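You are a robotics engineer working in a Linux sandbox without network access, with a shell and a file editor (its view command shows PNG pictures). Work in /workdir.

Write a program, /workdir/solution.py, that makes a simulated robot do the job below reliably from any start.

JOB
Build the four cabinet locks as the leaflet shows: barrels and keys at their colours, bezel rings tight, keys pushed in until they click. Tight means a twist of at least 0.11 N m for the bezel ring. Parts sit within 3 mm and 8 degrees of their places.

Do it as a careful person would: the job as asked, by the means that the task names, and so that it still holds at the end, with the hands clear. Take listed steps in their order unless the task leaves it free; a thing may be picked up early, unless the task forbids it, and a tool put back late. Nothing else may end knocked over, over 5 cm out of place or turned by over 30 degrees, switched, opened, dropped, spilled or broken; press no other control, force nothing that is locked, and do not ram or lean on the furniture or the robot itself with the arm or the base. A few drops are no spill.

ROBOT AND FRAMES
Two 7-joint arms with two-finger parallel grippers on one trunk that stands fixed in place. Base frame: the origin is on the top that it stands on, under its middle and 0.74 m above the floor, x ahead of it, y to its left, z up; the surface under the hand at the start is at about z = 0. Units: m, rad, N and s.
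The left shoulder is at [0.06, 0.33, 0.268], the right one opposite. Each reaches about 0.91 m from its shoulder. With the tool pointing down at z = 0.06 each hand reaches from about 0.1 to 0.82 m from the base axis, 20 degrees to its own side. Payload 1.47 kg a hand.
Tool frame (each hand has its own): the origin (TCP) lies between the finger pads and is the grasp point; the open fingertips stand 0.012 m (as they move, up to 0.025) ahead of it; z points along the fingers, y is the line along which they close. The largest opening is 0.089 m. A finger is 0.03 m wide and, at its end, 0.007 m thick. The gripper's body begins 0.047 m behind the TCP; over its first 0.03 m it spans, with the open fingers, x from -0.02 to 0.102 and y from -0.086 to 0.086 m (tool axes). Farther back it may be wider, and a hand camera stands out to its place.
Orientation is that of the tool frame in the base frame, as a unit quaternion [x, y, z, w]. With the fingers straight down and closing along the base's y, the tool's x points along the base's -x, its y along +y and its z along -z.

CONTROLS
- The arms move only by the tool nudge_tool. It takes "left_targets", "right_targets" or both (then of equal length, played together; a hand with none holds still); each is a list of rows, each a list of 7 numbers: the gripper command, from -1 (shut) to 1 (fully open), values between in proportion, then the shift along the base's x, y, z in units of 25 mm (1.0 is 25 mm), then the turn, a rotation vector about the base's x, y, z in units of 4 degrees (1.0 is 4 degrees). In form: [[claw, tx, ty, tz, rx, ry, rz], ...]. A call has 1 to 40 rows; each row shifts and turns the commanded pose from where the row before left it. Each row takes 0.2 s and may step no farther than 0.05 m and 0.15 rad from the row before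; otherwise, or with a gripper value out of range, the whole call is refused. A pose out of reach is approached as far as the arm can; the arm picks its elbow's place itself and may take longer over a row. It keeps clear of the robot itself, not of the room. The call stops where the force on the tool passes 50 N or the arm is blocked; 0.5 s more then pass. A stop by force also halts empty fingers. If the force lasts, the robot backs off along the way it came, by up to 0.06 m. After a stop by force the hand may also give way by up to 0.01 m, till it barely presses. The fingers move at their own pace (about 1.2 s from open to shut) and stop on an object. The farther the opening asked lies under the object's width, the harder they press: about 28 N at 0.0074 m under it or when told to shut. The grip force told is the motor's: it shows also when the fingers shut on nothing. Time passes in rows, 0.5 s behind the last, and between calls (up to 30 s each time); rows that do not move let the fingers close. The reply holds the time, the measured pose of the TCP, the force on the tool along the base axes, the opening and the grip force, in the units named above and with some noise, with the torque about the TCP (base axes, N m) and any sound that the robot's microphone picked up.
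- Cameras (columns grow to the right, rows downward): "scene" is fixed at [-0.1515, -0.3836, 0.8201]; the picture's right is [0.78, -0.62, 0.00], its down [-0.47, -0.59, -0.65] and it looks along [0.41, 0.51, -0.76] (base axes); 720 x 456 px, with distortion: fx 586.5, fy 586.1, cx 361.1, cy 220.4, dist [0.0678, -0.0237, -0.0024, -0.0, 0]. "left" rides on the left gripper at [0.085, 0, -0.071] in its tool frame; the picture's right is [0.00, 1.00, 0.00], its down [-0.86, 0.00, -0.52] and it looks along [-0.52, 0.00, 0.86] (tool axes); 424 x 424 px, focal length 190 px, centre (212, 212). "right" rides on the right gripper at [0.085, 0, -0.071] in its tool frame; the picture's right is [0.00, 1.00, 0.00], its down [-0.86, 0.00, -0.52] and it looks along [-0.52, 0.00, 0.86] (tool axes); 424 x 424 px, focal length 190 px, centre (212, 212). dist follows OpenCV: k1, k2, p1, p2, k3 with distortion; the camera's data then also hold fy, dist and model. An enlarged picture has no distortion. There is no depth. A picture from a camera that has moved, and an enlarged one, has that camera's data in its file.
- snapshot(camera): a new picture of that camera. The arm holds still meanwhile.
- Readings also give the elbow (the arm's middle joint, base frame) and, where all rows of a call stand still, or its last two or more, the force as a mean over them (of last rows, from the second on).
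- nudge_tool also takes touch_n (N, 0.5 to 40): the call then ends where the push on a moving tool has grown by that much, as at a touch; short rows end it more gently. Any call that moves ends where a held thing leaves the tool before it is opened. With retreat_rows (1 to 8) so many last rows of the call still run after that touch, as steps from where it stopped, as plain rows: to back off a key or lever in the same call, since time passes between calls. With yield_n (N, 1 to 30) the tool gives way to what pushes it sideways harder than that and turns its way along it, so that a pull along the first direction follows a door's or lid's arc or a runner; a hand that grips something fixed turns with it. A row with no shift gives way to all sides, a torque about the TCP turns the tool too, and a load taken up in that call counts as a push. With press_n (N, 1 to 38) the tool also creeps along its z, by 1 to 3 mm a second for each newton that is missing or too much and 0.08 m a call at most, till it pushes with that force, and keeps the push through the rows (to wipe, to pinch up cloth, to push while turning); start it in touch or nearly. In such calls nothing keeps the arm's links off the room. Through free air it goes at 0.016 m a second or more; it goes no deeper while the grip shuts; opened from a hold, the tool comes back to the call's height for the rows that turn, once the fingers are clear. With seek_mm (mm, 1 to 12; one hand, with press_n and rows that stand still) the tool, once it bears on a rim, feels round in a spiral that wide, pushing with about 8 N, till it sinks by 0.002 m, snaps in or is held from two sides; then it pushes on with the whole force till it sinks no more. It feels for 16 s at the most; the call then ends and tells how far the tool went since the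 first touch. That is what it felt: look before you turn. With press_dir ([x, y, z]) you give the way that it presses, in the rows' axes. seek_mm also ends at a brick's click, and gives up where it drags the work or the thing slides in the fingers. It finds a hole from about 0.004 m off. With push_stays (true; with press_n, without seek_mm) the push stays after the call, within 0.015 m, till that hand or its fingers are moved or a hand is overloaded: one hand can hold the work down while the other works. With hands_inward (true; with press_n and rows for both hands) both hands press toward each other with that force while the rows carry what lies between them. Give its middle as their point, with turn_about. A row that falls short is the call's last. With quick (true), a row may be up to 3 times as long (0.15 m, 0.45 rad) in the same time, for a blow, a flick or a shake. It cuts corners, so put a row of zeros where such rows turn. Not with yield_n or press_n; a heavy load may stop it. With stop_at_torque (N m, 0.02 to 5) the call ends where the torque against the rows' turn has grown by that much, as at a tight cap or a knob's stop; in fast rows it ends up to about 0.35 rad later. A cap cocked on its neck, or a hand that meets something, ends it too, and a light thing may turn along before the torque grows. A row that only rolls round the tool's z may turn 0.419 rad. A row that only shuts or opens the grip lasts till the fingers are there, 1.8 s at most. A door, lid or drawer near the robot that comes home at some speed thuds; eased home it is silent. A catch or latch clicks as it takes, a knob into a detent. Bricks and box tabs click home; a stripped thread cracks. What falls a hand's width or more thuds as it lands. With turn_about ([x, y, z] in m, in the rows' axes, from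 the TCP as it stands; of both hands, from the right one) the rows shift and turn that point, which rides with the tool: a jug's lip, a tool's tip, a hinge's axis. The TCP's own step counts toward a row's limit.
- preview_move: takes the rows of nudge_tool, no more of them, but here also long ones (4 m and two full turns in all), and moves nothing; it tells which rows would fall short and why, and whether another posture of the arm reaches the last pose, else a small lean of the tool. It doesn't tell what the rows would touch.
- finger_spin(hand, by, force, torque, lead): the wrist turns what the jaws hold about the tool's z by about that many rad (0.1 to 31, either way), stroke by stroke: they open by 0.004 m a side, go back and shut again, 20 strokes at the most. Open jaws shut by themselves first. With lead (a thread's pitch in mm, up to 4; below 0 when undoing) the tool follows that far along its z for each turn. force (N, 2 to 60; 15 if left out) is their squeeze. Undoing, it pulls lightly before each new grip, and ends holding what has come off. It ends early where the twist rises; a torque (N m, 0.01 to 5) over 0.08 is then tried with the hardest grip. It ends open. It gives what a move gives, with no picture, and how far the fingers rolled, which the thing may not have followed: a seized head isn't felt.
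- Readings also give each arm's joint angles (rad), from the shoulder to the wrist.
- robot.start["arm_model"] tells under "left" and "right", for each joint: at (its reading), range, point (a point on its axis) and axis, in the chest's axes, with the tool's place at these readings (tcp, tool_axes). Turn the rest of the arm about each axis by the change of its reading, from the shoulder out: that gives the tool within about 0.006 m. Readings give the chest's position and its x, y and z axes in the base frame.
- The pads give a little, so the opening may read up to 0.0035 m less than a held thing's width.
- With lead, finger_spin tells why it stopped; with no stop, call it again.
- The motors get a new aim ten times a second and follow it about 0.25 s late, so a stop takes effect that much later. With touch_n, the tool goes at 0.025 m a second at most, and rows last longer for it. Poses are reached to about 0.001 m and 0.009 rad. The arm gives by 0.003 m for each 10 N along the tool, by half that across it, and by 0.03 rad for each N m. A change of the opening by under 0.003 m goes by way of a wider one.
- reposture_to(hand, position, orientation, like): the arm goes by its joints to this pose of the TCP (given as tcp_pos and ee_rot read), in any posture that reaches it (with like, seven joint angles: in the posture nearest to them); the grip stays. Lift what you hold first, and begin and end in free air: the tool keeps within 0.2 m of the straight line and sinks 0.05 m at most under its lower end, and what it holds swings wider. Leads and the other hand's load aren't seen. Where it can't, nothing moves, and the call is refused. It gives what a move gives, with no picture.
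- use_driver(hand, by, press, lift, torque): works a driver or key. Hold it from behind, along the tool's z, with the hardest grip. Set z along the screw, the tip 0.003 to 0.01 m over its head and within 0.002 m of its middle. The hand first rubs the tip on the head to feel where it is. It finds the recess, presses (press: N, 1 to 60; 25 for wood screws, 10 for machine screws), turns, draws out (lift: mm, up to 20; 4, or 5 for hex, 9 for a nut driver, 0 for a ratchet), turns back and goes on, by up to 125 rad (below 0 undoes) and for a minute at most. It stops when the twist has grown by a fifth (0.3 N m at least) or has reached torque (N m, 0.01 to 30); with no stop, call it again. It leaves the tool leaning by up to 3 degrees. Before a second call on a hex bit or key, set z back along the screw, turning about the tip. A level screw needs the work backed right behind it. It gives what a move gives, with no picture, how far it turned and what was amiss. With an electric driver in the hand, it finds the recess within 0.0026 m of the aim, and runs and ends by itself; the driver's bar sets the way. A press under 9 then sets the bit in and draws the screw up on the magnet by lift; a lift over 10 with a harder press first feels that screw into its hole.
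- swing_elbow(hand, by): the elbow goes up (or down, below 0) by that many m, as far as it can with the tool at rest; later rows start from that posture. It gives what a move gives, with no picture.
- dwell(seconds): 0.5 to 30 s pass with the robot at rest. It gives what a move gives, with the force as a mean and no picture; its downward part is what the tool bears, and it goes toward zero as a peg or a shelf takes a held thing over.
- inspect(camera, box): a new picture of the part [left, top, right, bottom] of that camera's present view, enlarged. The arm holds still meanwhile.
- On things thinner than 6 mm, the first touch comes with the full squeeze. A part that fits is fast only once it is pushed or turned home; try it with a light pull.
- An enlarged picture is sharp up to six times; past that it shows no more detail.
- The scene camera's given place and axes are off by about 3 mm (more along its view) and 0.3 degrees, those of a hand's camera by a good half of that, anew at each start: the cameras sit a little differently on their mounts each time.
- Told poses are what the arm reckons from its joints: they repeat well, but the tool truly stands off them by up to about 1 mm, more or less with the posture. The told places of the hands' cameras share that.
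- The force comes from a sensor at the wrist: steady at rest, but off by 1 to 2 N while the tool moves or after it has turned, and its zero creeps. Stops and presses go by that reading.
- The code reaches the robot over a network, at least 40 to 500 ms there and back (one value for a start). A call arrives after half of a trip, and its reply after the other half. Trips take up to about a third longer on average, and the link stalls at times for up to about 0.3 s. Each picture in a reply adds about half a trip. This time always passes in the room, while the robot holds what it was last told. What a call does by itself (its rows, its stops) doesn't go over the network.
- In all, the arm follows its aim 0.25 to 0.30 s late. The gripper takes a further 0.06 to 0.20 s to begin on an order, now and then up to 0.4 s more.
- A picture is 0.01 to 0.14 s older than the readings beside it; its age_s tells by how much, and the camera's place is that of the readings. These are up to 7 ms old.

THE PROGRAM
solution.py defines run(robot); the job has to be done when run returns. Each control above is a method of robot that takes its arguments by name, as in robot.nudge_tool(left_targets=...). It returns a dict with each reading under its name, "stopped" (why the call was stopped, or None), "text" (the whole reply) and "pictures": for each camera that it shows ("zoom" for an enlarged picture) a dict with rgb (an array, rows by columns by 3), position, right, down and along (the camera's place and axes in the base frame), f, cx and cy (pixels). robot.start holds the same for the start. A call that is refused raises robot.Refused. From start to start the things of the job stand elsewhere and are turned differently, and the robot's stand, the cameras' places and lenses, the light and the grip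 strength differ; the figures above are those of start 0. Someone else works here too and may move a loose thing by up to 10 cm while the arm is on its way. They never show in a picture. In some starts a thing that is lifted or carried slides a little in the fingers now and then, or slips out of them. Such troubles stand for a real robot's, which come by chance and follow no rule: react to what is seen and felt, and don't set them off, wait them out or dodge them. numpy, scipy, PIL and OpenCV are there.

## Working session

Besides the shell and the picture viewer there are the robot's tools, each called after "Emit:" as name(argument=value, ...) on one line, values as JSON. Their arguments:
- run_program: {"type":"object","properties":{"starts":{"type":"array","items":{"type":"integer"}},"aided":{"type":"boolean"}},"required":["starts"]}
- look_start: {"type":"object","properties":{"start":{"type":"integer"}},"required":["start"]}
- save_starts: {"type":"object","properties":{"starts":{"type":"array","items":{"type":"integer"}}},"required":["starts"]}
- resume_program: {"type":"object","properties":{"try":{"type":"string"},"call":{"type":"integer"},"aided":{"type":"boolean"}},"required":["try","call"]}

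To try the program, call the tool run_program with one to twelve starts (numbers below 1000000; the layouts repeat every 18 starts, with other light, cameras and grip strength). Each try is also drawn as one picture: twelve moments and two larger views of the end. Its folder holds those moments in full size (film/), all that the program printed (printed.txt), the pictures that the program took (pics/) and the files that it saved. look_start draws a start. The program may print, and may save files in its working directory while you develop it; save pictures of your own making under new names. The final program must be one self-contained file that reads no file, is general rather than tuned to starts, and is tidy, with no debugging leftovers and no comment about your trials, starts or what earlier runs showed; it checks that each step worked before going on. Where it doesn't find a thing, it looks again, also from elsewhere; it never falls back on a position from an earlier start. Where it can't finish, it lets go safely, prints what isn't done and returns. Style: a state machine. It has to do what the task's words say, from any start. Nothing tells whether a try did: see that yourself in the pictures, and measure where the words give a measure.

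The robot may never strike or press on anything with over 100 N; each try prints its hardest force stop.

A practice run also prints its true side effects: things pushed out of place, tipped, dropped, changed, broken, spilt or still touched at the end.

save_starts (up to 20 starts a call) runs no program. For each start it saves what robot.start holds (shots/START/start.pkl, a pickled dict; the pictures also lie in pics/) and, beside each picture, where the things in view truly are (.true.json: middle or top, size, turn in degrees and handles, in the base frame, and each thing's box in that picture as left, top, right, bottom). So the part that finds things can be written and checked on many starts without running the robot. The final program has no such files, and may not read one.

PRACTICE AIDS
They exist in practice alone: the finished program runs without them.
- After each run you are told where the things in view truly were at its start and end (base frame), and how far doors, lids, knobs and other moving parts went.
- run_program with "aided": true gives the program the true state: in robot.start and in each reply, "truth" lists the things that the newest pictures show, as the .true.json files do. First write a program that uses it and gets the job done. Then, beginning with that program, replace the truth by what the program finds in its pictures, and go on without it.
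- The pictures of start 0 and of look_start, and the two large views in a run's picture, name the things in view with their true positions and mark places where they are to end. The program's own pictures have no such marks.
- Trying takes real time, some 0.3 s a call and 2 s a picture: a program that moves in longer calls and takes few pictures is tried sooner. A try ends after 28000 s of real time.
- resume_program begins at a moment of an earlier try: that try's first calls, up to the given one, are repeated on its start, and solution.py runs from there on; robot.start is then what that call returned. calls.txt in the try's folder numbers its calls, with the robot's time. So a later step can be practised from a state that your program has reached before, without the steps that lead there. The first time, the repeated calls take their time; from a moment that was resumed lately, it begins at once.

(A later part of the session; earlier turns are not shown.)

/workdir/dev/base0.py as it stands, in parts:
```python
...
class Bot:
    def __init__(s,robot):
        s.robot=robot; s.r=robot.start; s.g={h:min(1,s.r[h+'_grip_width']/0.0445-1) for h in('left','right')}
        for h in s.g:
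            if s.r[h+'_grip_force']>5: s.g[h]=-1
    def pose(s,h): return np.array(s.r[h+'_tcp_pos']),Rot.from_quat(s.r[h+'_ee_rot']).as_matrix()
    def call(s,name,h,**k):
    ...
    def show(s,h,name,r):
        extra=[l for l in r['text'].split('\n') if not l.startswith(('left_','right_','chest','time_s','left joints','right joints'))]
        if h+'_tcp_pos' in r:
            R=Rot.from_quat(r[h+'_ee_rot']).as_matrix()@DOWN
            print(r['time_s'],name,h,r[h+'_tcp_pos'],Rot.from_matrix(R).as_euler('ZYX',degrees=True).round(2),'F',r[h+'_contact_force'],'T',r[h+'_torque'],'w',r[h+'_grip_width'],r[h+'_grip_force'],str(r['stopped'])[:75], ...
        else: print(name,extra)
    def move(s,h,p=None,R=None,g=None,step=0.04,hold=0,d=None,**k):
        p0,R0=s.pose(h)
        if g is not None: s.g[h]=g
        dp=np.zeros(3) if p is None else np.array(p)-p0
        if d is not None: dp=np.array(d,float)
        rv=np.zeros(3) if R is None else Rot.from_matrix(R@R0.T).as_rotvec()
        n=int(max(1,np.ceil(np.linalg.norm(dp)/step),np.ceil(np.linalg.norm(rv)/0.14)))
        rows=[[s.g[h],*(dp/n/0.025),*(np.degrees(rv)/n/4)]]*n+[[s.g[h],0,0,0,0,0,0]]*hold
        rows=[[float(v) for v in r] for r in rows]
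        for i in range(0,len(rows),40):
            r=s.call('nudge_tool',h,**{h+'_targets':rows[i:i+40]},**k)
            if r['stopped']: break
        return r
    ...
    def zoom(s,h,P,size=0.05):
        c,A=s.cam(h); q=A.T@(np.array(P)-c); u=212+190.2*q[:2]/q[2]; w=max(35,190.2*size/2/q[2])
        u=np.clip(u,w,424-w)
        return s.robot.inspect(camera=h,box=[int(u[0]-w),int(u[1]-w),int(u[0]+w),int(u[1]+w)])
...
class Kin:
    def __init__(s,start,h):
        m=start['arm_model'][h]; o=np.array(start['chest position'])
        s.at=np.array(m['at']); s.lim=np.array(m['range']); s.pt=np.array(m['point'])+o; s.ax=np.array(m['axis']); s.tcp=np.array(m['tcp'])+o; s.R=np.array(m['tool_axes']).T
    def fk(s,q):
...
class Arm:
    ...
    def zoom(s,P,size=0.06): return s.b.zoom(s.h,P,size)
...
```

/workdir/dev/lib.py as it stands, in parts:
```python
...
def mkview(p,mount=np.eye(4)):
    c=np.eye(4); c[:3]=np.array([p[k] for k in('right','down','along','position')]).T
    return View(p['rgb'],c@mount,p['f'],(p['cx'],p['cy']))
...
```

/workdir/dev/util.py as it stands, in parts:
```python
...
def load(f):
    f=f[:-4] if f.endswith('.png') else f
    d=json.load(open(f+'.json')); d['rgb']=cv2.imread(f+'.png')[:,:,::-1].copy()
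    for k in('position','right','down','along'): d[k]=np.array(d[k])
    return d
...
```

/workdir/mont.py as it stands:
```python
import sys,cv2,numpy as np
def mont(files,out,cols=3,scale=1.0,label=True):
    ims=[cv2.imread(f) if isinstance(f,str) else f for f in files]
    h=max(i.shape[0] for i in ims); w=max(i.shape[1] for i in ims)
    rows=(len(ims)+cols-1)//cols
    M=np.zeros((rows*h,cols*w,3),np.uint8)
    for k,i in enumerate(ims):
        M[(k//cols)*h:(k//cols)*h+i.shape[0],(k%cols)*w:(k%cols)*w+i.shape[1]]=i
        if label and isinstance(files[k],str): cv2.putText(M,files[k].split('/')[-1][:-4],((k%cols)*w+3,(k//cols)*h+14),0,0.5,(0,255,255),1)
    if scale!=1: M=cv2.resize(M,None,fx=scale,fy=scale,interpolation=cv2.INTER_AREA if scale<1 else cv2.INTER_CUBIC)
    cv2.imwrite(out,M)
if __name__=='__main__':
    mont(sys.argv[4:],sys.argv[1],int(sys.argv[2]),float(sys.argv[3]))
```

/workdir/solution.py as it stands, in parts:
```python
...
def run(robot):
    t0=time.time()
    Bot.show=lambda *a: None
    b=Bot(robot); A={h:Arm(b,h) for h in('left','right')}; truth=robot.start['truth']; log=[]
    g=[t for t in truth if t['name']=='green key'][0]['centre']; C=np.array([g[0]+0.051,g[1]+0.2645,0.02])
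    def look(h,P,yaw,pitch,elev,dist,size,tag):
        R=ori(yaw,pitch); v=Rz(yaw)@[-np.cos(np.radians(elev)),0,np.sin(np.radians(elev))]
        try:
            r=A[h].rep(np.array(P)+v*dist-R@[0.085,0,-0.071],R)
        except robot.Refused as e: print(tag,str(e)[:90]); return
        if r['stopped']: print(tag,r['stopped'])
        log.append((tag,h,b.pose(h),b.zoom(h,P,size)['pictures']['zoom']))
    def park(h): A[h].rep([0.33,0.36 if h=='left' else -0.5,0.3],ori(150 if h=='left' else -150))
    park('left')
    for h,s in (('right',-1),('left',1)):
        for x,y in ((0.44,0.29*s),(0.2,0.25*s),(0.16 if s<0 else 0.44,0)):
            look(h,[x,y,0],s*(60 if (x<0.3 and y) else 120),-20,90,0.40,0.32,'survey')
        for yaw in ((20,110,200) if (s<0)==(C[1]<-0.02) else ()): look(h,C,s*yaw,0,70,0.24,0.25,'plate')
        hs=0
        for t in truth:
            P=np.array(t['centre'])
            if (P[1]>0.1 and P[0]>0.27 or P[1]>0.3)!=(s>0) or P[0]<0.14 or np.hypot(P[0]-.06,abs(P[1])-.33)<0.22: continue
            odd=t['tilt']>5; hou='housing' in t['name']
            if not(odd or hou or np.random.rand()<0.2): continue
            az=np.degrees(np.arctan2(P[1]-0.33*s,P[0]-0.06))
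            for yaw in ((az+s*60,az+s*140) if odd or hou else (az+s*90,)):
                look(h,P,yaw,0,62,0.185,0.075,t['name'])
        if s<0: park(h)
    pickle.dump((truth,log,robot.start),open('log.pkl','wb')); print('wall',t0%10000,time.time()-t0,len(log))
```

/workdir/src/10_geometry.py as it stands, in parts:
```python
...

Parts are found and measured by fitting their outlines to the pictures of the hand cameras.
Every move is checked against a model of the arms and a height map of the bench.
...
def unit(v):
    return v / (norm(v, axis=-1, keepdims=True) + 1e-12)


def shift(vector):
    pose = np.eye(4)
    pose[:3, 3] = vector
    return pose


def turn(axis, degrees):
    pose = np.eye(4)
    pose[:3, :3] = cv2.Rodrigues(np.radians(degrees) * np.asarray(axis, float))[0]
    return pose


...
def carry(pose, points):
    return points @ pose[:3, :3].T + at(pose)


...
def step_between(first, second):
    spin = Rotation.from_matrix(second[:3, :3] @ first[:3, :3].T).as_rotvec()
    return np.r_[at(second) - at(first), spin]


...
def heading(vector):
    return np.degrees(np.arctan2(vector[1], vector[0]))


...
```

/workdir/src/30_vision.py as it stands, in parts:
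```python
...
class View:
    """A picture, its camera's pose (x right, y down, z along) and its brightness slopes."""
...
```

```bash
cd /workdir && cat > /tmp/t.py <<'E'
exec(open('/workdir/dev/lib.py').read())
import util
H=np.zeros((700,700,3)); N=np.zeros((700,700))
fs=glob.glob('runs/00[4-9]*/pics/*zoom.png')+glob.glob('shots/*/pics/000_left.png')+glob.glob('shots/*/pics/000_right.png')
for f in fs:
    im=cv2.imread(f); L=cv2.GaussianBlur(np.log(im.astype(np.float32)+15),(0,0),.8)
    a=L[...,2]-L[...,1]; b=L[...,0]-L[...,1]
    g=sum(np.hypot(cv2.Sobel(c,-1,1,0),cv2.Sobel(c,-1,0,1)) for c in(a,b))/8
    ok=cv2.dilate(g,np.ones((3,3)))<0.03
    u=np.clip((a[ok]*200+350).astype(int),0,699); v=np.clip((350-b[ok]*200).astype(int),0,699)
    np.add.at(N,(v,u),1); np.add.at(H,(v,u),im[ok])
im=H/np.maximum(N,1)[...,None]; im=im/np.maximum(im.max(2,keepdims=True),1)*np.clip(60+40*np.log(N+1),0,255)[...,None]; im=im.astype(np.uint8).copy()
for k in np.arange(-1.5,1.6,.5):
    j=int(350+k*200); cv2.line(im,(j,0),(j,700),(70,70,70)); cv2.line(im,(0,j),(700,j),(70,70,70)); cv2.putText(im,str(k),(j,12),0,.4,(255,255,255)); cv2.putText(im,str(-k),(0,j),0,.4,(255,255,255))
cv2.imwrite('pics/a.png',im)
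for i in range(18):
    T={}
    for c in ('scene','left','right'):
        d=json.load(open(f'shots/{i}/pics/000_{c}.true.json')); d=d if isinstance(d,list) else d[[k for k in d if isinstance(d[k],list)][0]]
        for t in d: T[t['name']]=t
    k=[(n,T[n]['centre']) for n in ('green key','red key','blue key','yellow key') if n in T][0]
    x=k[1][0]+0.051-0.054*['green key','red key','blue key','yellow key'].index(k[0])
    l=T.get('cabinet lock leaflet'); print(i,'plate %.3f %.4f'%(x,k[1][1]+.2645),l and (l['centre'],l['yaw'],l['size']))
E
time python3 /tmp/t.py
```

```text
0 plate 0.296 0.0485 None
1 plate 0.296 -0.0015 None
2 plate 0.246 0.0485 None
3 plate 0.296 0.0485 None
4 plate 0.296 -0.0015 None
5 plate 0.296 -0.0515 None
6 plate 0.296 -0.0515 None
7 plate 0.296 -0.1015 None
8 plate 0.246 0.0485 None
9 plate 0.296 -0.0515 None
10 plate 0.296 -0.0515 None
11 plate 0.296 -0.0015 None
12 plate 0.296 -0.0015 None
13 plate 0.296 0.0485 None
14 plate 0.296 -0.1015 None
15 plate 0.246 -0.0015 None
16 plate 0.296 -0.0515 None
17 plate 0.296 0.0485 None
real	0m9.235s
user	0m9.178s
sys	0m0.187s
```

View /workdir/pics/a.png

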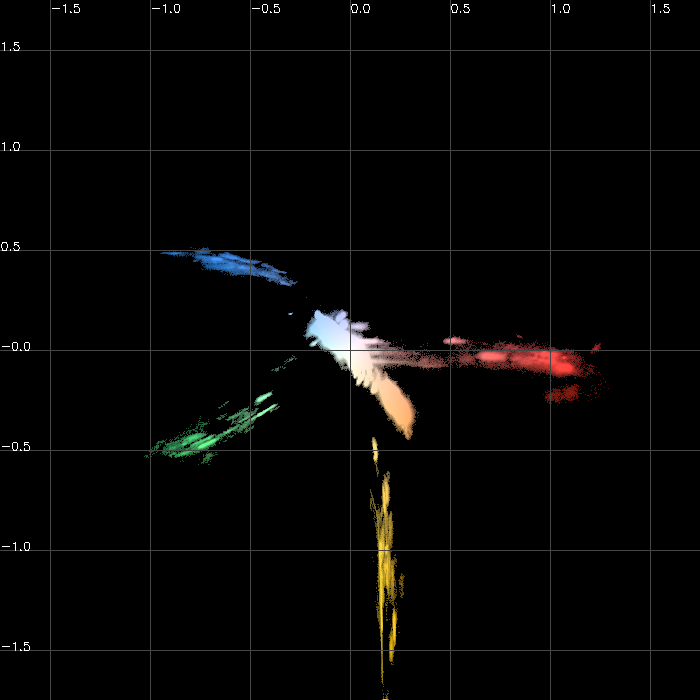

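```bash
cd /workdir && cat > src/40_arm.py <<'E'
# ---------------------------------------------------------------------------- the arms

TIP = 0.025
FULL_OPENING = 0.089
DOWN = np.diag([-1.0, 1.0, -1.0, 1.0])


class Mishap(Exception):
    """A step did not go as it should."""


def tool_turn(yaw, pitch=0.0):
    """The tool pointing down, turned by yaw, then leant so that pitch lowers its camera."""
    return turn(Z, yaw) @ turn(Y, -pitch) @ DOWN


def block(low, high, spacing):
    """Points on the surface of a box that is given in mm."""
    ticks = [np.linspace(a, b, int(np.ceil((b - a) / s)) + 1)
             for a, b, s in zip(low, high, np.broadcast_to(spacing, 3))]
    points = np.array(list(itertools.product(*ticks)))
    return points[((points == low) | (points == high)).any(1)] * MM


def box_planes(pose, low, high):
    normals = np.r_[pose[:3, :3].T, -pose[:3, :3].T]
    return np.c_[normals, np.r_[high, -np.array(low)] + normals @ at(pose)]


def finger_points(shut, opened):
    """Points around the room that the fingers sweep between two openings, in the tool frame."""
    inner, outer = shut / MM / 2, opened / MM / 2
    side = np.r_[block((-15, inner, -14), (15, outer + 6.5, 25), (3.75, 4, 6.5)),
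                 block((-8, outer + 7, -20), (8, outer + 13, 17), (5.5, 6, 7.5))]
    return np.r_[side, side * [1, -1, 1]]


def body_points(opened):
    """Points on the gripper's linkage, body and camera, in the tool frame."""
    half = opened / MM / 2
    side = np.r_[block((-14, half, -34), (14, half + 22, -20), 14),
                 block((-18, half + 20, -47), (18, half + 38, -34), 18),
                 block((-20, half + 30, -77), (20, min(half + 52, 88), -47), 15)]
    return np.r_[side, side * [1, -1, 1], block((-22, -50, -77), (22, 50, -47), 15),
                 block((-38, -52, -160), (38, 52, -77), 19), block((30, -24, -102), (105, 24, -55), 15)]


class Arm:
    """One arm's kinematics and its shape as balls.  All methods work on stacks of postures."""

    def __init__(self, start, name):
        model = start["arm_model"][name]
        chest = shift(start["chest position"])
        self.zero, self.limits = np.array(model["at"]), np.array(model["range"])
        self.points, self.axes = carry(chest, np.array(model["point"])), unit(np.array(model["axis"]))
        self.tool = chest @ shift(model["tcp"])
        self.tool[:3, :3] = np.array(model["tool_axes"]).T
        self.shoulder = self.points[1]
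        self.side = 1 if name == "left" else -1
        out, down = self.side * self.axes, self.tool[:3, 2]
        elbow, wrist, upper = self.points[3], self.points[4], unit(self.points[2] - self.shoulder)
        fore = self.axes[4] * np.sign(self.axes[4] @ (wrist - elbow))
        balls = [(0, self.shoulder * [1, 1, s], 0.05) for s in (0.1, 0.28, 0.46, 0.64, 0.82, 1)]
        balls += [(1, self.shoulder - 0.06 * out[1] + s * upper, 0.05) for s in (0, 0.07)]
        balls += [(2, self.shoulder + s * upper, 0.05) for s in (0.13, 0.19, 0.25)]
        self.trunk = len(balls)
        balls += [(3, elbow, 0.052), (3, elbow + 0.06 * out[3], 0.05),
                  (3, wrist - 0.3 * fore + 0.045 * out[3], 0.045)]
        balls += [(4, wrist - s * fore, 0.045) for s in (0.26, 0.2, 0.14)]
        balls += [(4, wrist - s * fore + 0.05 * out[5], 0.04) for s in (0.08, 0)]
        balls += [(5, wrist, 0.045)] + [(5, at(self.tool) - s * down, 0.043) for s in (0.27, 0.22, 0.18)]
        self.links, self.centres, self.radii = (np.array(column) for column in zip(*balls))

    def chain(self, postures):
        """How each link stands against the posture in which the model was given."""
        total, frames = np.eye(4), []
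        for point, axis, change in zip(self.points, self.axes, (postures - self.zero).T):
            cross = np.cross(np.eye(3), axis)
            joint = np.tile(np.eye(4), (len(postures), 1, 1))
            joint[:, :3, :3] += (np.multiply.outer(np.sin(change), cross)
                                 + np.multiply.outer(1 - np.cos(change), cross @ cross))
            joint[:, :3, 3] = point - joint[:, :3, :3] @ point
            total = total @ joint
            frames.append(total)
        return np.stack(frames, 1)

    def shape(self, postures):
        """The tool's poses and the centres of the arm's balls."""
        frames = self.chain(postures)
        links = frames[:, self.links]
        return frames[:, 6] @ self.tool, np.einsum("nbij,bj->nbi", links[..., :3, :3], self.centres) + at(links)

    def solve(self, poses, seeds=None, swing=0.0):
        """Postures that reach the poses with the third joint held still, and which of them do."""
        if seeds is None:
            bearing = np.radians(heading((at(poses) - 0.2 * poses[:, :3, 2] - self.shoulder).T))
            seeds = np.tile([0, 0, swing, 2.3, 0, 0.8, 0], (len(poses), 1))
            seeds[:, 0] = bearing * self.axes[0, 2] - swing
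            first = (self.chain(seeds)[:, 6] @ self.tool)[:, :3, :3].transpose(0, 2, 1) @ poses[:, :3, :3]
            roll = np.arctan2(first[:, 1, 0] - first[:, 0, 1], first[:, 0, 0] + first[:, 1, 1])
            seeds[:, 6] = roll * np.sign(self.axes[6] @ self.tool[:3, 2])
            postures, _ = self.solve(poses, seeds)
            postures[:, 6] = (postures[:, 6] + np.pi) % (2 * np.pi) - np.pi
            return self.solve(poses, postures)
        postures, free = np.array(seeds, float), [0, 1, 3, 4, 5, 6]
        for _ in range(12):
            frames = self.chain(postures)
            tools = frames[:, 6] @ self.tool
            spin = Rotation.from_matrix(poses[:, :3, :3] @ tools[:, :3, :3].transpose(0, 2, 1))
            error = np.c_[at(poses) - at(tools), 0.3 * spin.as_rotvec()]
            if norm(error, axis=1).max() < 1e-4:
                break
            axes = np.einsum("njab,jb->nja", frames[..., :3, :3], self.axes)
            points = np.einsum("njab,jb->nja", frames[..., :3, :3], self.points) + at(frames)
            rates = np.concatenate([np.cross(axes, at(tools)[:, None] - points), 0.3 * axes], 2)[:, free]
            step = np.linalg.solve(rates @ rates.transpose(0, 2, 1) + 2e-5 * np.eye(6),
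                                   rates @ error[..., None])[..., 0]
            postures[:, free] += step / np.maximum(1, abs(step).max(1, keepdims=True) / 0.4)
        return postures, (norm(error, axis=1) < 5e-4) & (self.leeway(postures).min(1) > 0.04)

    def leeway(self, postures):
        """How far each joint is from its nearer stop; the wrist roll keeps a reserve."""
        room = np.minimum(postures - self.limits[:, 0], self.limits[:, 1] - postures)
        return room - [0, 0, 0, 0, 0, 0, 0.2]

    def strain(self, postures):
        """A cost for postures near a stop, with the wrist rolled far or the arm or wrist stretched."""
        near_stop = np.maximum(0, 1 - self.leeway(postures) / [0.3, 0.3, 0.3, 0.2, 0.3, 0.3, 0.9]).sum(1)
        stretched = np.maximum(0, 1.2 - postures[:, 3]) + 4 * np.maximum(0, 0.4 - abs(postures[:, 5]))
        return near_stop + stretched + 0.3 * abs(postures[:, 4]) + abs(postures[:, 2])


class Hand:
    """One hand of the robot: its latest readings, the pose it was sent to, and its moves."""

    def __init__(self, robot, name):
        self.robot, self.name, self.arm = robot, name, Arm(robot.start, name)
        self.take(robot.start)
        self.aim, self.opening = self.pose, FULL_OPENING
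        self.lens = robot.start["pictures"][name]
        self.mount, self.skew = inv(self.pose) @ camera_pose(self.lens), np.eye(4)
        self.load, self.held, self.span = None, np.eye(4), 0.0

    def take(self, reply):
        self.pose = shift(reply[self.name + "_tcp_pos"])
        self.pose[:3, :3] = Rotation.from_quat(reply[self.name + "_ee_rot"]).as_matrix()
        self.posture = np.array(reply[self.name + "_joint angles"])
        self.force = np.array(reply[self.name + "_contact_force"])
        self.width = reply[self.name + "_grip_width"]
        self.stopped, self.text = reply.get("stopped"), reply.get("text", "")
        return self.stopped

    def glide(self, target, stride=0.025, swing=6.0, rest=0, **options):
        """Moves straight to the target; gives the reason if the robot stopped short."""
        step = step_between(self.aim, target)
        count = int(np.ceil(max(norm(step[:3]) / stride, np.degrees(norm(step[3:])) / swing, 1)))
        count = min(count, 40 - rest)
        claw = 2 * self.opening / FULL_OPENING - 1
        row = np.r_[claw, step[:3] / count / 0.025, np.degrees(step[3:]) / count / 4].tolist()
        rows = [row] * count + [[claw] + [0.0] * 6] * rest
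        self.take(self.robot.nudge_tool(**{self.name + "_targets": rows}, **options))
        way = unit(step[:3])
        if self.stopped and "touch_n" in options:
            target = shift(way * (way @ (at(self.pose) - at(target)))) @ target
        elif self.stopped or "press_n" in options or "yield_n" in options:
            target = self.pose
        self.aim = target
        return self.stopped

    def rise(self, height, **options):
        return self.glide(shift(height * Z) @ self.aim, **options)

    def set_opening(self, opening):
        if opening != self.opening:
            self.opening = opening
            self.glide(self.aim)

    def reposture(self, pose, posture):
        self.take(self.robot.reposture_to(
            hand=self.name, position=at(pose).tolist(), like=posture.tolist(),
            orientation=Rotation.from_matrix(pose[:3, :3]).as_quat().tolist()))
        self.aim = self.pose if self.stopped else pose
        return self.stopped

    def photo(self, point, field):
        """An enlarged view of a square of that size around the point."""
        local = carry(inv(self.pose @ self.mount @ self.skew), point)
        size = self.lens["rgb"].shape[0]
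        half = int(np.clip(self.lens["f"] * field / 2 / local[2], size / 12, size / 2))
        middle = np.array([self.lens["cx"], self.lens["cy"]]) + self.lens["f"] * local[:2] / local[2]
        u, v = np.clip(middle, half, size - half).astype(int).tolist()
        reply = self.robot.inspect(camera=self.name, box=[u - half, v - half, u + half, v + half])
        picture = reply["pictures"]["zoom"]
        pads = [box_planes(self.pose @ turn(Z, side), [-0.016, self.width / 2, -0.05],
                           [0.016, self.width / 2 + 0.014, TIP + MM]) for side in (0, 180)]
        return View(picture["rgb"], camera_pose(picture) @ self.skew, picture["f"],
                    (picture["cx"], picture["cy"]), pads if local[2] < 0.35 else ())


def camera_pose(picture):
    pose = np.eye(4)
    pose[:3] = np.array([picture[key] for key in ("right", "down", "along", "position")]).T
    return pose


E
cat > src/50_room.py <<'E'
# ---------------------------------------------------------------------------- free room

MAP_CORNER, MAP_SIZE = np.array([-0.2, -0.8]), (1000, 1500)
MARGINS = (1, 3, 6, 10, 50)
HUB = np.array([0.3, 0.0, 0.0])
MAST_BAR = box_planes(np.eye(4), [-0.11, -0.026, 0.09], [0.072, 0.026, 0.12])
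MAST_BALLS = np.array([[0, 0, 0.02, 0.046], [0, 0, 0.06, 0.046]]
                      + [[-0.19 * (z - 0.115), 0, z, 0.035] for z in np.arange(0.13, 0.8, 0.05)])


def cells(points):
    return np.clip(((points[..., :2] - MAP_CORNER) / MM + 0.5).astype(np.int32), 0, np.array(MAP_SIZE) - 1)


def stamp(heights, points):
    """Raises the map under a convex piece to the height of its top."""
    hull = cv2.convexHull(np.int32(cells(points)))[:, 0]
    (x0, y0), (x1, y1) = hull.min(0), hull.max(0) + 1
    patch = np.zeros((x1 - x0, y1 - y0), np.float32)
    cv2.fillConvexPoly(patch, np.int32(hull - [x0, y0])[:, ::-1].copy(), float(points[:, 2].max()))
    heights[x0:x1, y0:y1] = np.maximum(heights[x0:x1, y0:y1], patch)


def height_at(heights, points):
    index = cells(points)
    return heights[index[..., 0], index[..., 1]]


def ball_gaps(points, centres, radii):
    """For each point of each stack, the distance to the nearest ball."""
    squares = ((points ** 2).sum(-1)[..., None] + (centres ** 2).sum(-1)[..., None, :]
               - 2 * points @ np.swapaxes(centres, -1, -2))
    return (np.sqrt(np.maximum(squares, 0)) - radii).min(-1)


class Room:
    """What the arms must keep clear of, and the choice of postures and ways that do."""

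    def __init__(self, hands):
        self.hands = hands
        self.floor = np.zeros(MAP_SIZE, np.float32)
        self.walls = [np.array([[0, -1, 0, -0.49]]), np.array([[-1, 0, 0, -0.68]])]
        self.leaflet = box_planes(np.eye(4), [0.38, -1, 0], [1, 1, 0.27])
        self.furnish([])

    def furnish(self, pieces):
        """Maps the heights of the floor and these pieces, widened by each of the margins."""
        heights = self.floor.copy()
        for points in pieces:
            stamp(heights, points)
        self.heights = []
        for growth in np.diff((0,) + MARGINS):
            form = cv2.MORPH_ELLIPSE if growth < 10 else cv2.MORPH_RECT
            heights = cv2.dilate(heights, cv2.getStructuringElement(form, (2 * growth + 1,) * 2))
            self.heights.append(heights)

    def headroom(self, tools, points, margin):
        """How high the lowest of the tool's points is over the map, for each pose."""
        spots = points @ np.swapaxes(tools[:, :3, :3], 1, 2) + at(tools)[:, None]
        return (spots[..., 2] - height_at(self.heights[MARGINS.index(margin)], spots)).min(1)

    def crowding(self, tools, fingers, body):
        """A cost for tool poses close to things on the bench; infinite where they would touch."""
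        cost = np.where(self.headroom(tools, fingers, 1) > MM, 0, np.inf)
        free = np.isfinite(cost)
        if free.any():
            tools = tools[free]
            over = self.headroom(tools, body, 10)
            cost[free] += (2 * (self.headroom(tools, fingers, 3) < MM) + (self.headroom(tools, fingers, 6) < MM)
                           + np.where(over > 3 * MM, np.maximum(0, 1.5 - over / 0.01), np.inf))
        return cost

    def other(self, hand):
        return next(h for h in self.hands if h is not hand)

    def gaps(self, hand, postures, points, other_posture):
        """How much more than needed the arm and the tool's points keep from all that stands up."""
        arm, other = hand.arm, self.other(hand).arm
        tools, balls = arm.shape(postures)
        spots = points @ np.swapaxes(tools[:, :3, :3], 1, 2) + at(tools)[:, None]
        other_tool, other_balls = (a[0] for a in other.shape(other_posture[None]))
        other_hand = carry(other_tool, np.array([[0, 0, -0.09], [0.07, 0, -0.08], [0, 0, -0.02]]))
        centres = np.r_[MAST_BALLS[:, :3], other_balls, other_hand]
        radii = np.r_[MAST_BALLS[:, 3], other.radii, 0.09, 0.05, 0.07]
        moving = np.concatenate([spots, balls[:, 6:]], 1)
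        sizes = np.r_[np.zeros(len(points)), arm.radii[6:] + 0.008]
        gaps = ball_gaps(moving, centres, radii) - 0.015
        for planes, margin in [(MAST_BAR, 0.012), (self.leaflet, 0.015)] + [(w, 0.02) for w in self.walls]:
            gaps = np.minimum(gaps, (moving @ planes[:, :3].T - planes[:, 3]).max(-1) - margin)
        own = ball_gaps(np.concatenate([spots, balls[:, -4:]], 1), balls[:, :arm.trunk], arm.radii[:arm.trunk])
        own -= np.r_[np.zeros(len(points)), arm.radii[-4:]] + 0.02
        limbs = balls[:, arm.trunk:]
        low = limbs[..., 2] - arm.radii[arm.trunk:] - height_at(self.heights[-1], limbs) - 0.01
        return np.c_[gaps - sizes, own, low].min(1)

    def options(self, hands, chains, costs, points, shelf=150):
        """Yields (hand, index, posture), best first, for chains of poses that an arm can pass."""
        order = np.argsort(costs, kind="stable")[:np.isfinite(costs).sum()]
        for swings, first in itertools.product(((0,), (-0.6, 0.6)), range(0, len(order), shelf)):
            found = []
            for hand, swing in itertools.product(hands, swings):
                index, total = order[first:first + shelf], costs[order[first:first + shelf]]
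                postures = entries = None
                for link in range(chains.shape[1]):
                    after, good = hand.arm.solve(chains[index, link], postures, swing)
                    if link:
                        good &= abs(after - postures).max(1) < 0.8
                    index, total, postures = index[good], total[good], after[good]
                    entries = entries[good] if link else postures
                    gaps = self.gaps(hand, postures, points, self.other(hand).rest)
                    total = total + (hand.arm.strain(postures) + np.maximum(0, 1 - gaps / 0.03)) / chains.shape[1]
                    index, total, postures, entries = (a[gaps > 0] for a in (index, total, postures, entries))
                    if len(index) == 0:
                        break
                total = total + abs(entries - hand.posture) @ [0.2, 0.2, 0.2, 0.2, 0.2, 0.2, 0.05]
                found += [(cost, hand, i, entry) for cost, i, entry in zip(total, index, entries)]
            for option in sorted(found, key=lambda option: option[0])[:12]:
                yield option[1:]

    def passable(self, hand, first, last, points):
        """Whether the arm can go from one posture to the other, all joints at once."""
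        postures = np.linspace(first, last, int(abs(last - first).max() / 0.03) + 4)
        gaps = np.minimum(self.gaps(hand, postures, points, self.other(hand).posture),
                          self.headroom(hand.arm.shape(postures)[0], points, 10) - 0.015)
        return gaps.min() > min(0, gaps[0] - MM, gaps[-1] - MM)

    def route(self, hand, pose, posture):
        """Stops (pose, posture) on a free way to the pose: straight, else higher up; or None."""
        points = tool_points(hand)
        middle = np.array([shift(HUB + [-0.03, 0.1 * hand.arm.side, 0.3]) @ tool_turn(140 * hand.arm.side)])
        middle = (middle[0], hand.arm.solve(middle)[0][0])

        def stop_over(low_pose, low_posture, lift):
            high = shift(lift * Z + 0.3 * lift * unit((HUB - at(low_pose)) * [1, 1, 0])) @ low_pose
            postures, good = hand.arm.solve(high[None], low_posture[None])
            return [(high, postures[0])] if lift and good[0] else []

        lifts = (0, 0.04, 0.1, 0.2)
        leave = {lift: stop_over(hand.pose, hand.posture, lift) for lift in lifts}
        arrive = {lift: stop_over(pose, posture, lift) for lift in lifts}
        known = {}
        for between, (up, down) in itertools.product(([], [middle]), sorted(itertools.product(lifts, lifts), key=sum)):
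            stops = leave[up] + between + arrive[down] + [(pose, posture)]
            for first, last in zip([hand.posture] + [stop[1] for stop in stops], [stop[1] for stop in stops]):
                leg = first.tobytes() + last.tobytes()
                if leg not in known:
                    known[leg] = self.passable(hand, first, last, points)
                if not known[leg]:
                    break
            else:
                return stops
        return None

    def travel(self, hand, pose, posture):
        """Takes the hand to the pose; False where there is no way or the robot refuses it."""
        stops = self.route(hand, pose, posture)
        try:
            for stop in stops or ():
                if hand.reposture(*stop):
                    raise Mishap(f"the {hand.name} arm was stopped: {hand.stopped}")
        except hand.robot.Refused:
            return False
        return stops is not None

    def park(self, hand):
        if abs(hand.posture - hand.rest).max() > 0.15:
            self.travel(hand, hand.rest_pose, hand.rest)

    def reach(self, options, chains, tries=25):
        """Goes to the start of the first option that works; gives (hand, index) or None."""
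        for hand, index, posture in itertools.islice(options, tries):
            self.park(self.other(hand))
            if self.travel(hand, chains[index, 0], posture):
                return hand, index
        return None


def tool_points(hand, opening=None):
    """Points on the hand and on what it holds, in the tool frame."""
    opening = hand.width if opening is None else opening
    load = [carry(hand.held, piece)[::3] for piece in hand.load.kind.pieces] if hand.load else []
    return np.concatenate([finger_points(opening, opening)[::4], body_points(opening)] + load)


E
python3 - <<'E'
import re
p='/workdir/src/40_arm.py'; s=open(p).read()
s=s.replace("""        self.load, self.held, self.span = None, np.eye(4), 0.0
""","""        self.load, self.held, self.span = None, np.eye(4), 0.0
        aside = [0.27, 0.01, 0.1] if name == "left" else [0.25, -0.2, 0.08]
        self.rest_pose = shift(self.arm.shoulder + aside) @ tool_turn(150 * self.arm.side)
        self.rest = self.arm.solve(self.rest_pose[None])[0][0]
""")
open(p,'w').write(s)
E
cat >> dev/lib.py <<'E'
class FakeRobot:
    class Refused(Exception): pass
    def __init__(s,i): s.start=pickle.load(open(f'/workdir/shots/{i}/start.pkl','rb'))
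def layout(i):
    T=[]
    for c in ('scene','left','right'):
        d=json.load(open(f'/workdir/shots/{i}/pics/000_{c}.true.json')); d=d if isinstance(d,list) else d[[k for k in d if isinstance(d[k],list)][0]]
        for t in d:
            if not any(u['name']==t['name'] and u['centre']==t['centre'] for u in T): T.append(t)
    return T
E
cat > /tmp/t.py <<'E'
exec(open('/workdir/dev/lib.py').read())
for i in (0,7,13):
    r=FakeRobot(i); H=[Hand(r,n) for n in HANDS]; room=Room(H)
    for h in H:
        t=time.time(); print(h.rest,h.posture,step_between(h.arm.shape(h.posture[None])[0][0],h.pose), room.gaps(h,np.array([h.rest,h.posture]),tool_points(h),room.other(h).posture), len(room.route(h,h.rest_pose,h.rest)),time.time()-t,len(tool_points(h)))
P=np.array([shift([.3,0,.05])@tool_turn(y,p) for y in range(0,360,15) for p in(0,-30,-60,30)])
t=time.time(); q,g=H[0].arm.solve(P); print(g.reshape(-1,4).sum(0),time.time()-t); print(q[2::4].round(2))
E
python3 /tmp/t.py
```

```text
[-0.0369 -0.6899  0.      2.2318 -0.      1.5997 -0.5605] [ 0.75  -0.279 -0.098  2.019 -0.028  1.398 -2.482] [-0.0002 -0.0001 -0.0005  0.001   0.0003 -0.0011] [0.0275 0.01  ] 2 0.32974815368652344 557
[-0.675  -0.5332  0.      2.1901  0.0001  1.4845 -1.1984] [ 1.353 -0.639 -0.785  2.166 -0.438  1.47  -2.421] [ 0.0003 -0.     -0.0003  0.0006  0.0002  0.0003] [0.038  0.0039] 1 0.043132781982421875 557
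[-0.0368 -0.6892  0.      2.2312  0.      1.5996 -0.5605] [ 0.487  0.152  0.222  1.679 -0.035  1.314 -2.428] [-0.0001  0.0005  0.0001 -0.0002  0.0007  0.0017] [ 0.0274 -0.0189] 1 0.036016225814819336 557
[-0.6744 -0.5334  0.      2.1902 -0.0001  1.4847 -1.198 ] [-1.269 -0.384  0.785  2.234  0.288  1.201  2.513] [ 0.0007  0.0005 -0.     -0.0004 -0.0005  0.0021] [ 0.038 -0.058] 1 0.09221482276916504 557
[-0.0371 -0.6899  0.      2.232  -0.      1.5995 -0.5608] [ 0.686 -0.286 -0.257  2.11  -0.075  1.311 -2.683] [-0.     -0.0006 -0.0002 -0.0014  0.0008 -0.0003] [ 0.0274 -0.0074] 2 0.2924842834472656 557
[-0.6745 -0.5335  0.      2.1903  0.      1.4848 -1.1982] [ 1.047 -0.524 -0.407  2.203 -0.202  1.431 -2.423] [ 0.0002  0.0002  0.0005  0.0015 -0.0009  0.    ] [0.038  0.0157] 1 0.03421521186828613 557
[22 20 13 23] 0.013984203338623047
[[ 0.62  0.74  0.    1.7   0.53  1.64 -2.76]
 [ 0.56  0.65  0.    1.89  0.69  1.5  -2.71]
 [ 0.51  0.54  0.    2.08  0.87  1.36 -2.69]
 [ 0.48  0.44  0.    2.26  1.08  1.22 -2.7 ]
 [ 0.49  0.34  0.    2.43  1.33  1.1  -2.73]
 [ 0.53  0.25  0.    2.58  1.65  0.99 -2.79]
 [ 0.61  0.18  0.    2.7   2.03  0.91 -2.87]
 [ 0.73  0.12  0.    2.78  2.46  0.85 -2.97]
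 [ 0.82  0.73  0.    2.85 -0.2  -1.48 -0.1 ]
 [ 1.03  0.1   0.    2.81 -2.85  0.82  3.06]
 [ 1.18  0.13  0.    2.77 -2.37  0.86  2.95]
 [ 1.3   0.19  0.    2.68 -1.95  0.93  2.85]
 [ 1.37  0.27  0.    2.55 -1.58  1.01  2.77]
 [ 1.4   0.36  0.    2.4  -1.28  1.12  2.72]
 [ 1.4   0.46  0.    2.23 -1.03  1.25  2.69]
 [ 1.37  0.56  0.    2.04 -0.83  1.38  2.69]
 [ 1.31  0.67  0.    1.85 -0.66  1.52  2.72]
 [ 1.25  0.76  0.    1.67 -0.5   1.66  2.77]
 [ 1.16  0.85  0.    1.5  -0.36  1.79  2.85]
 [ 1.08  0.91  0.    1.38 -0.21  1.88  2.96]
 [ 0.98  0.95  0.    1.31 -0.06  1.93  3.09]
 [ 0.88  0.94  0.    1.32  0.09  1.92 -3.06]
 [ 0.79  0.9   0.    1.4   0.24  1.86 -2.94]
 [ 0.7   0.83  0.    1.53  0.39  1.76 -2.83]]
```

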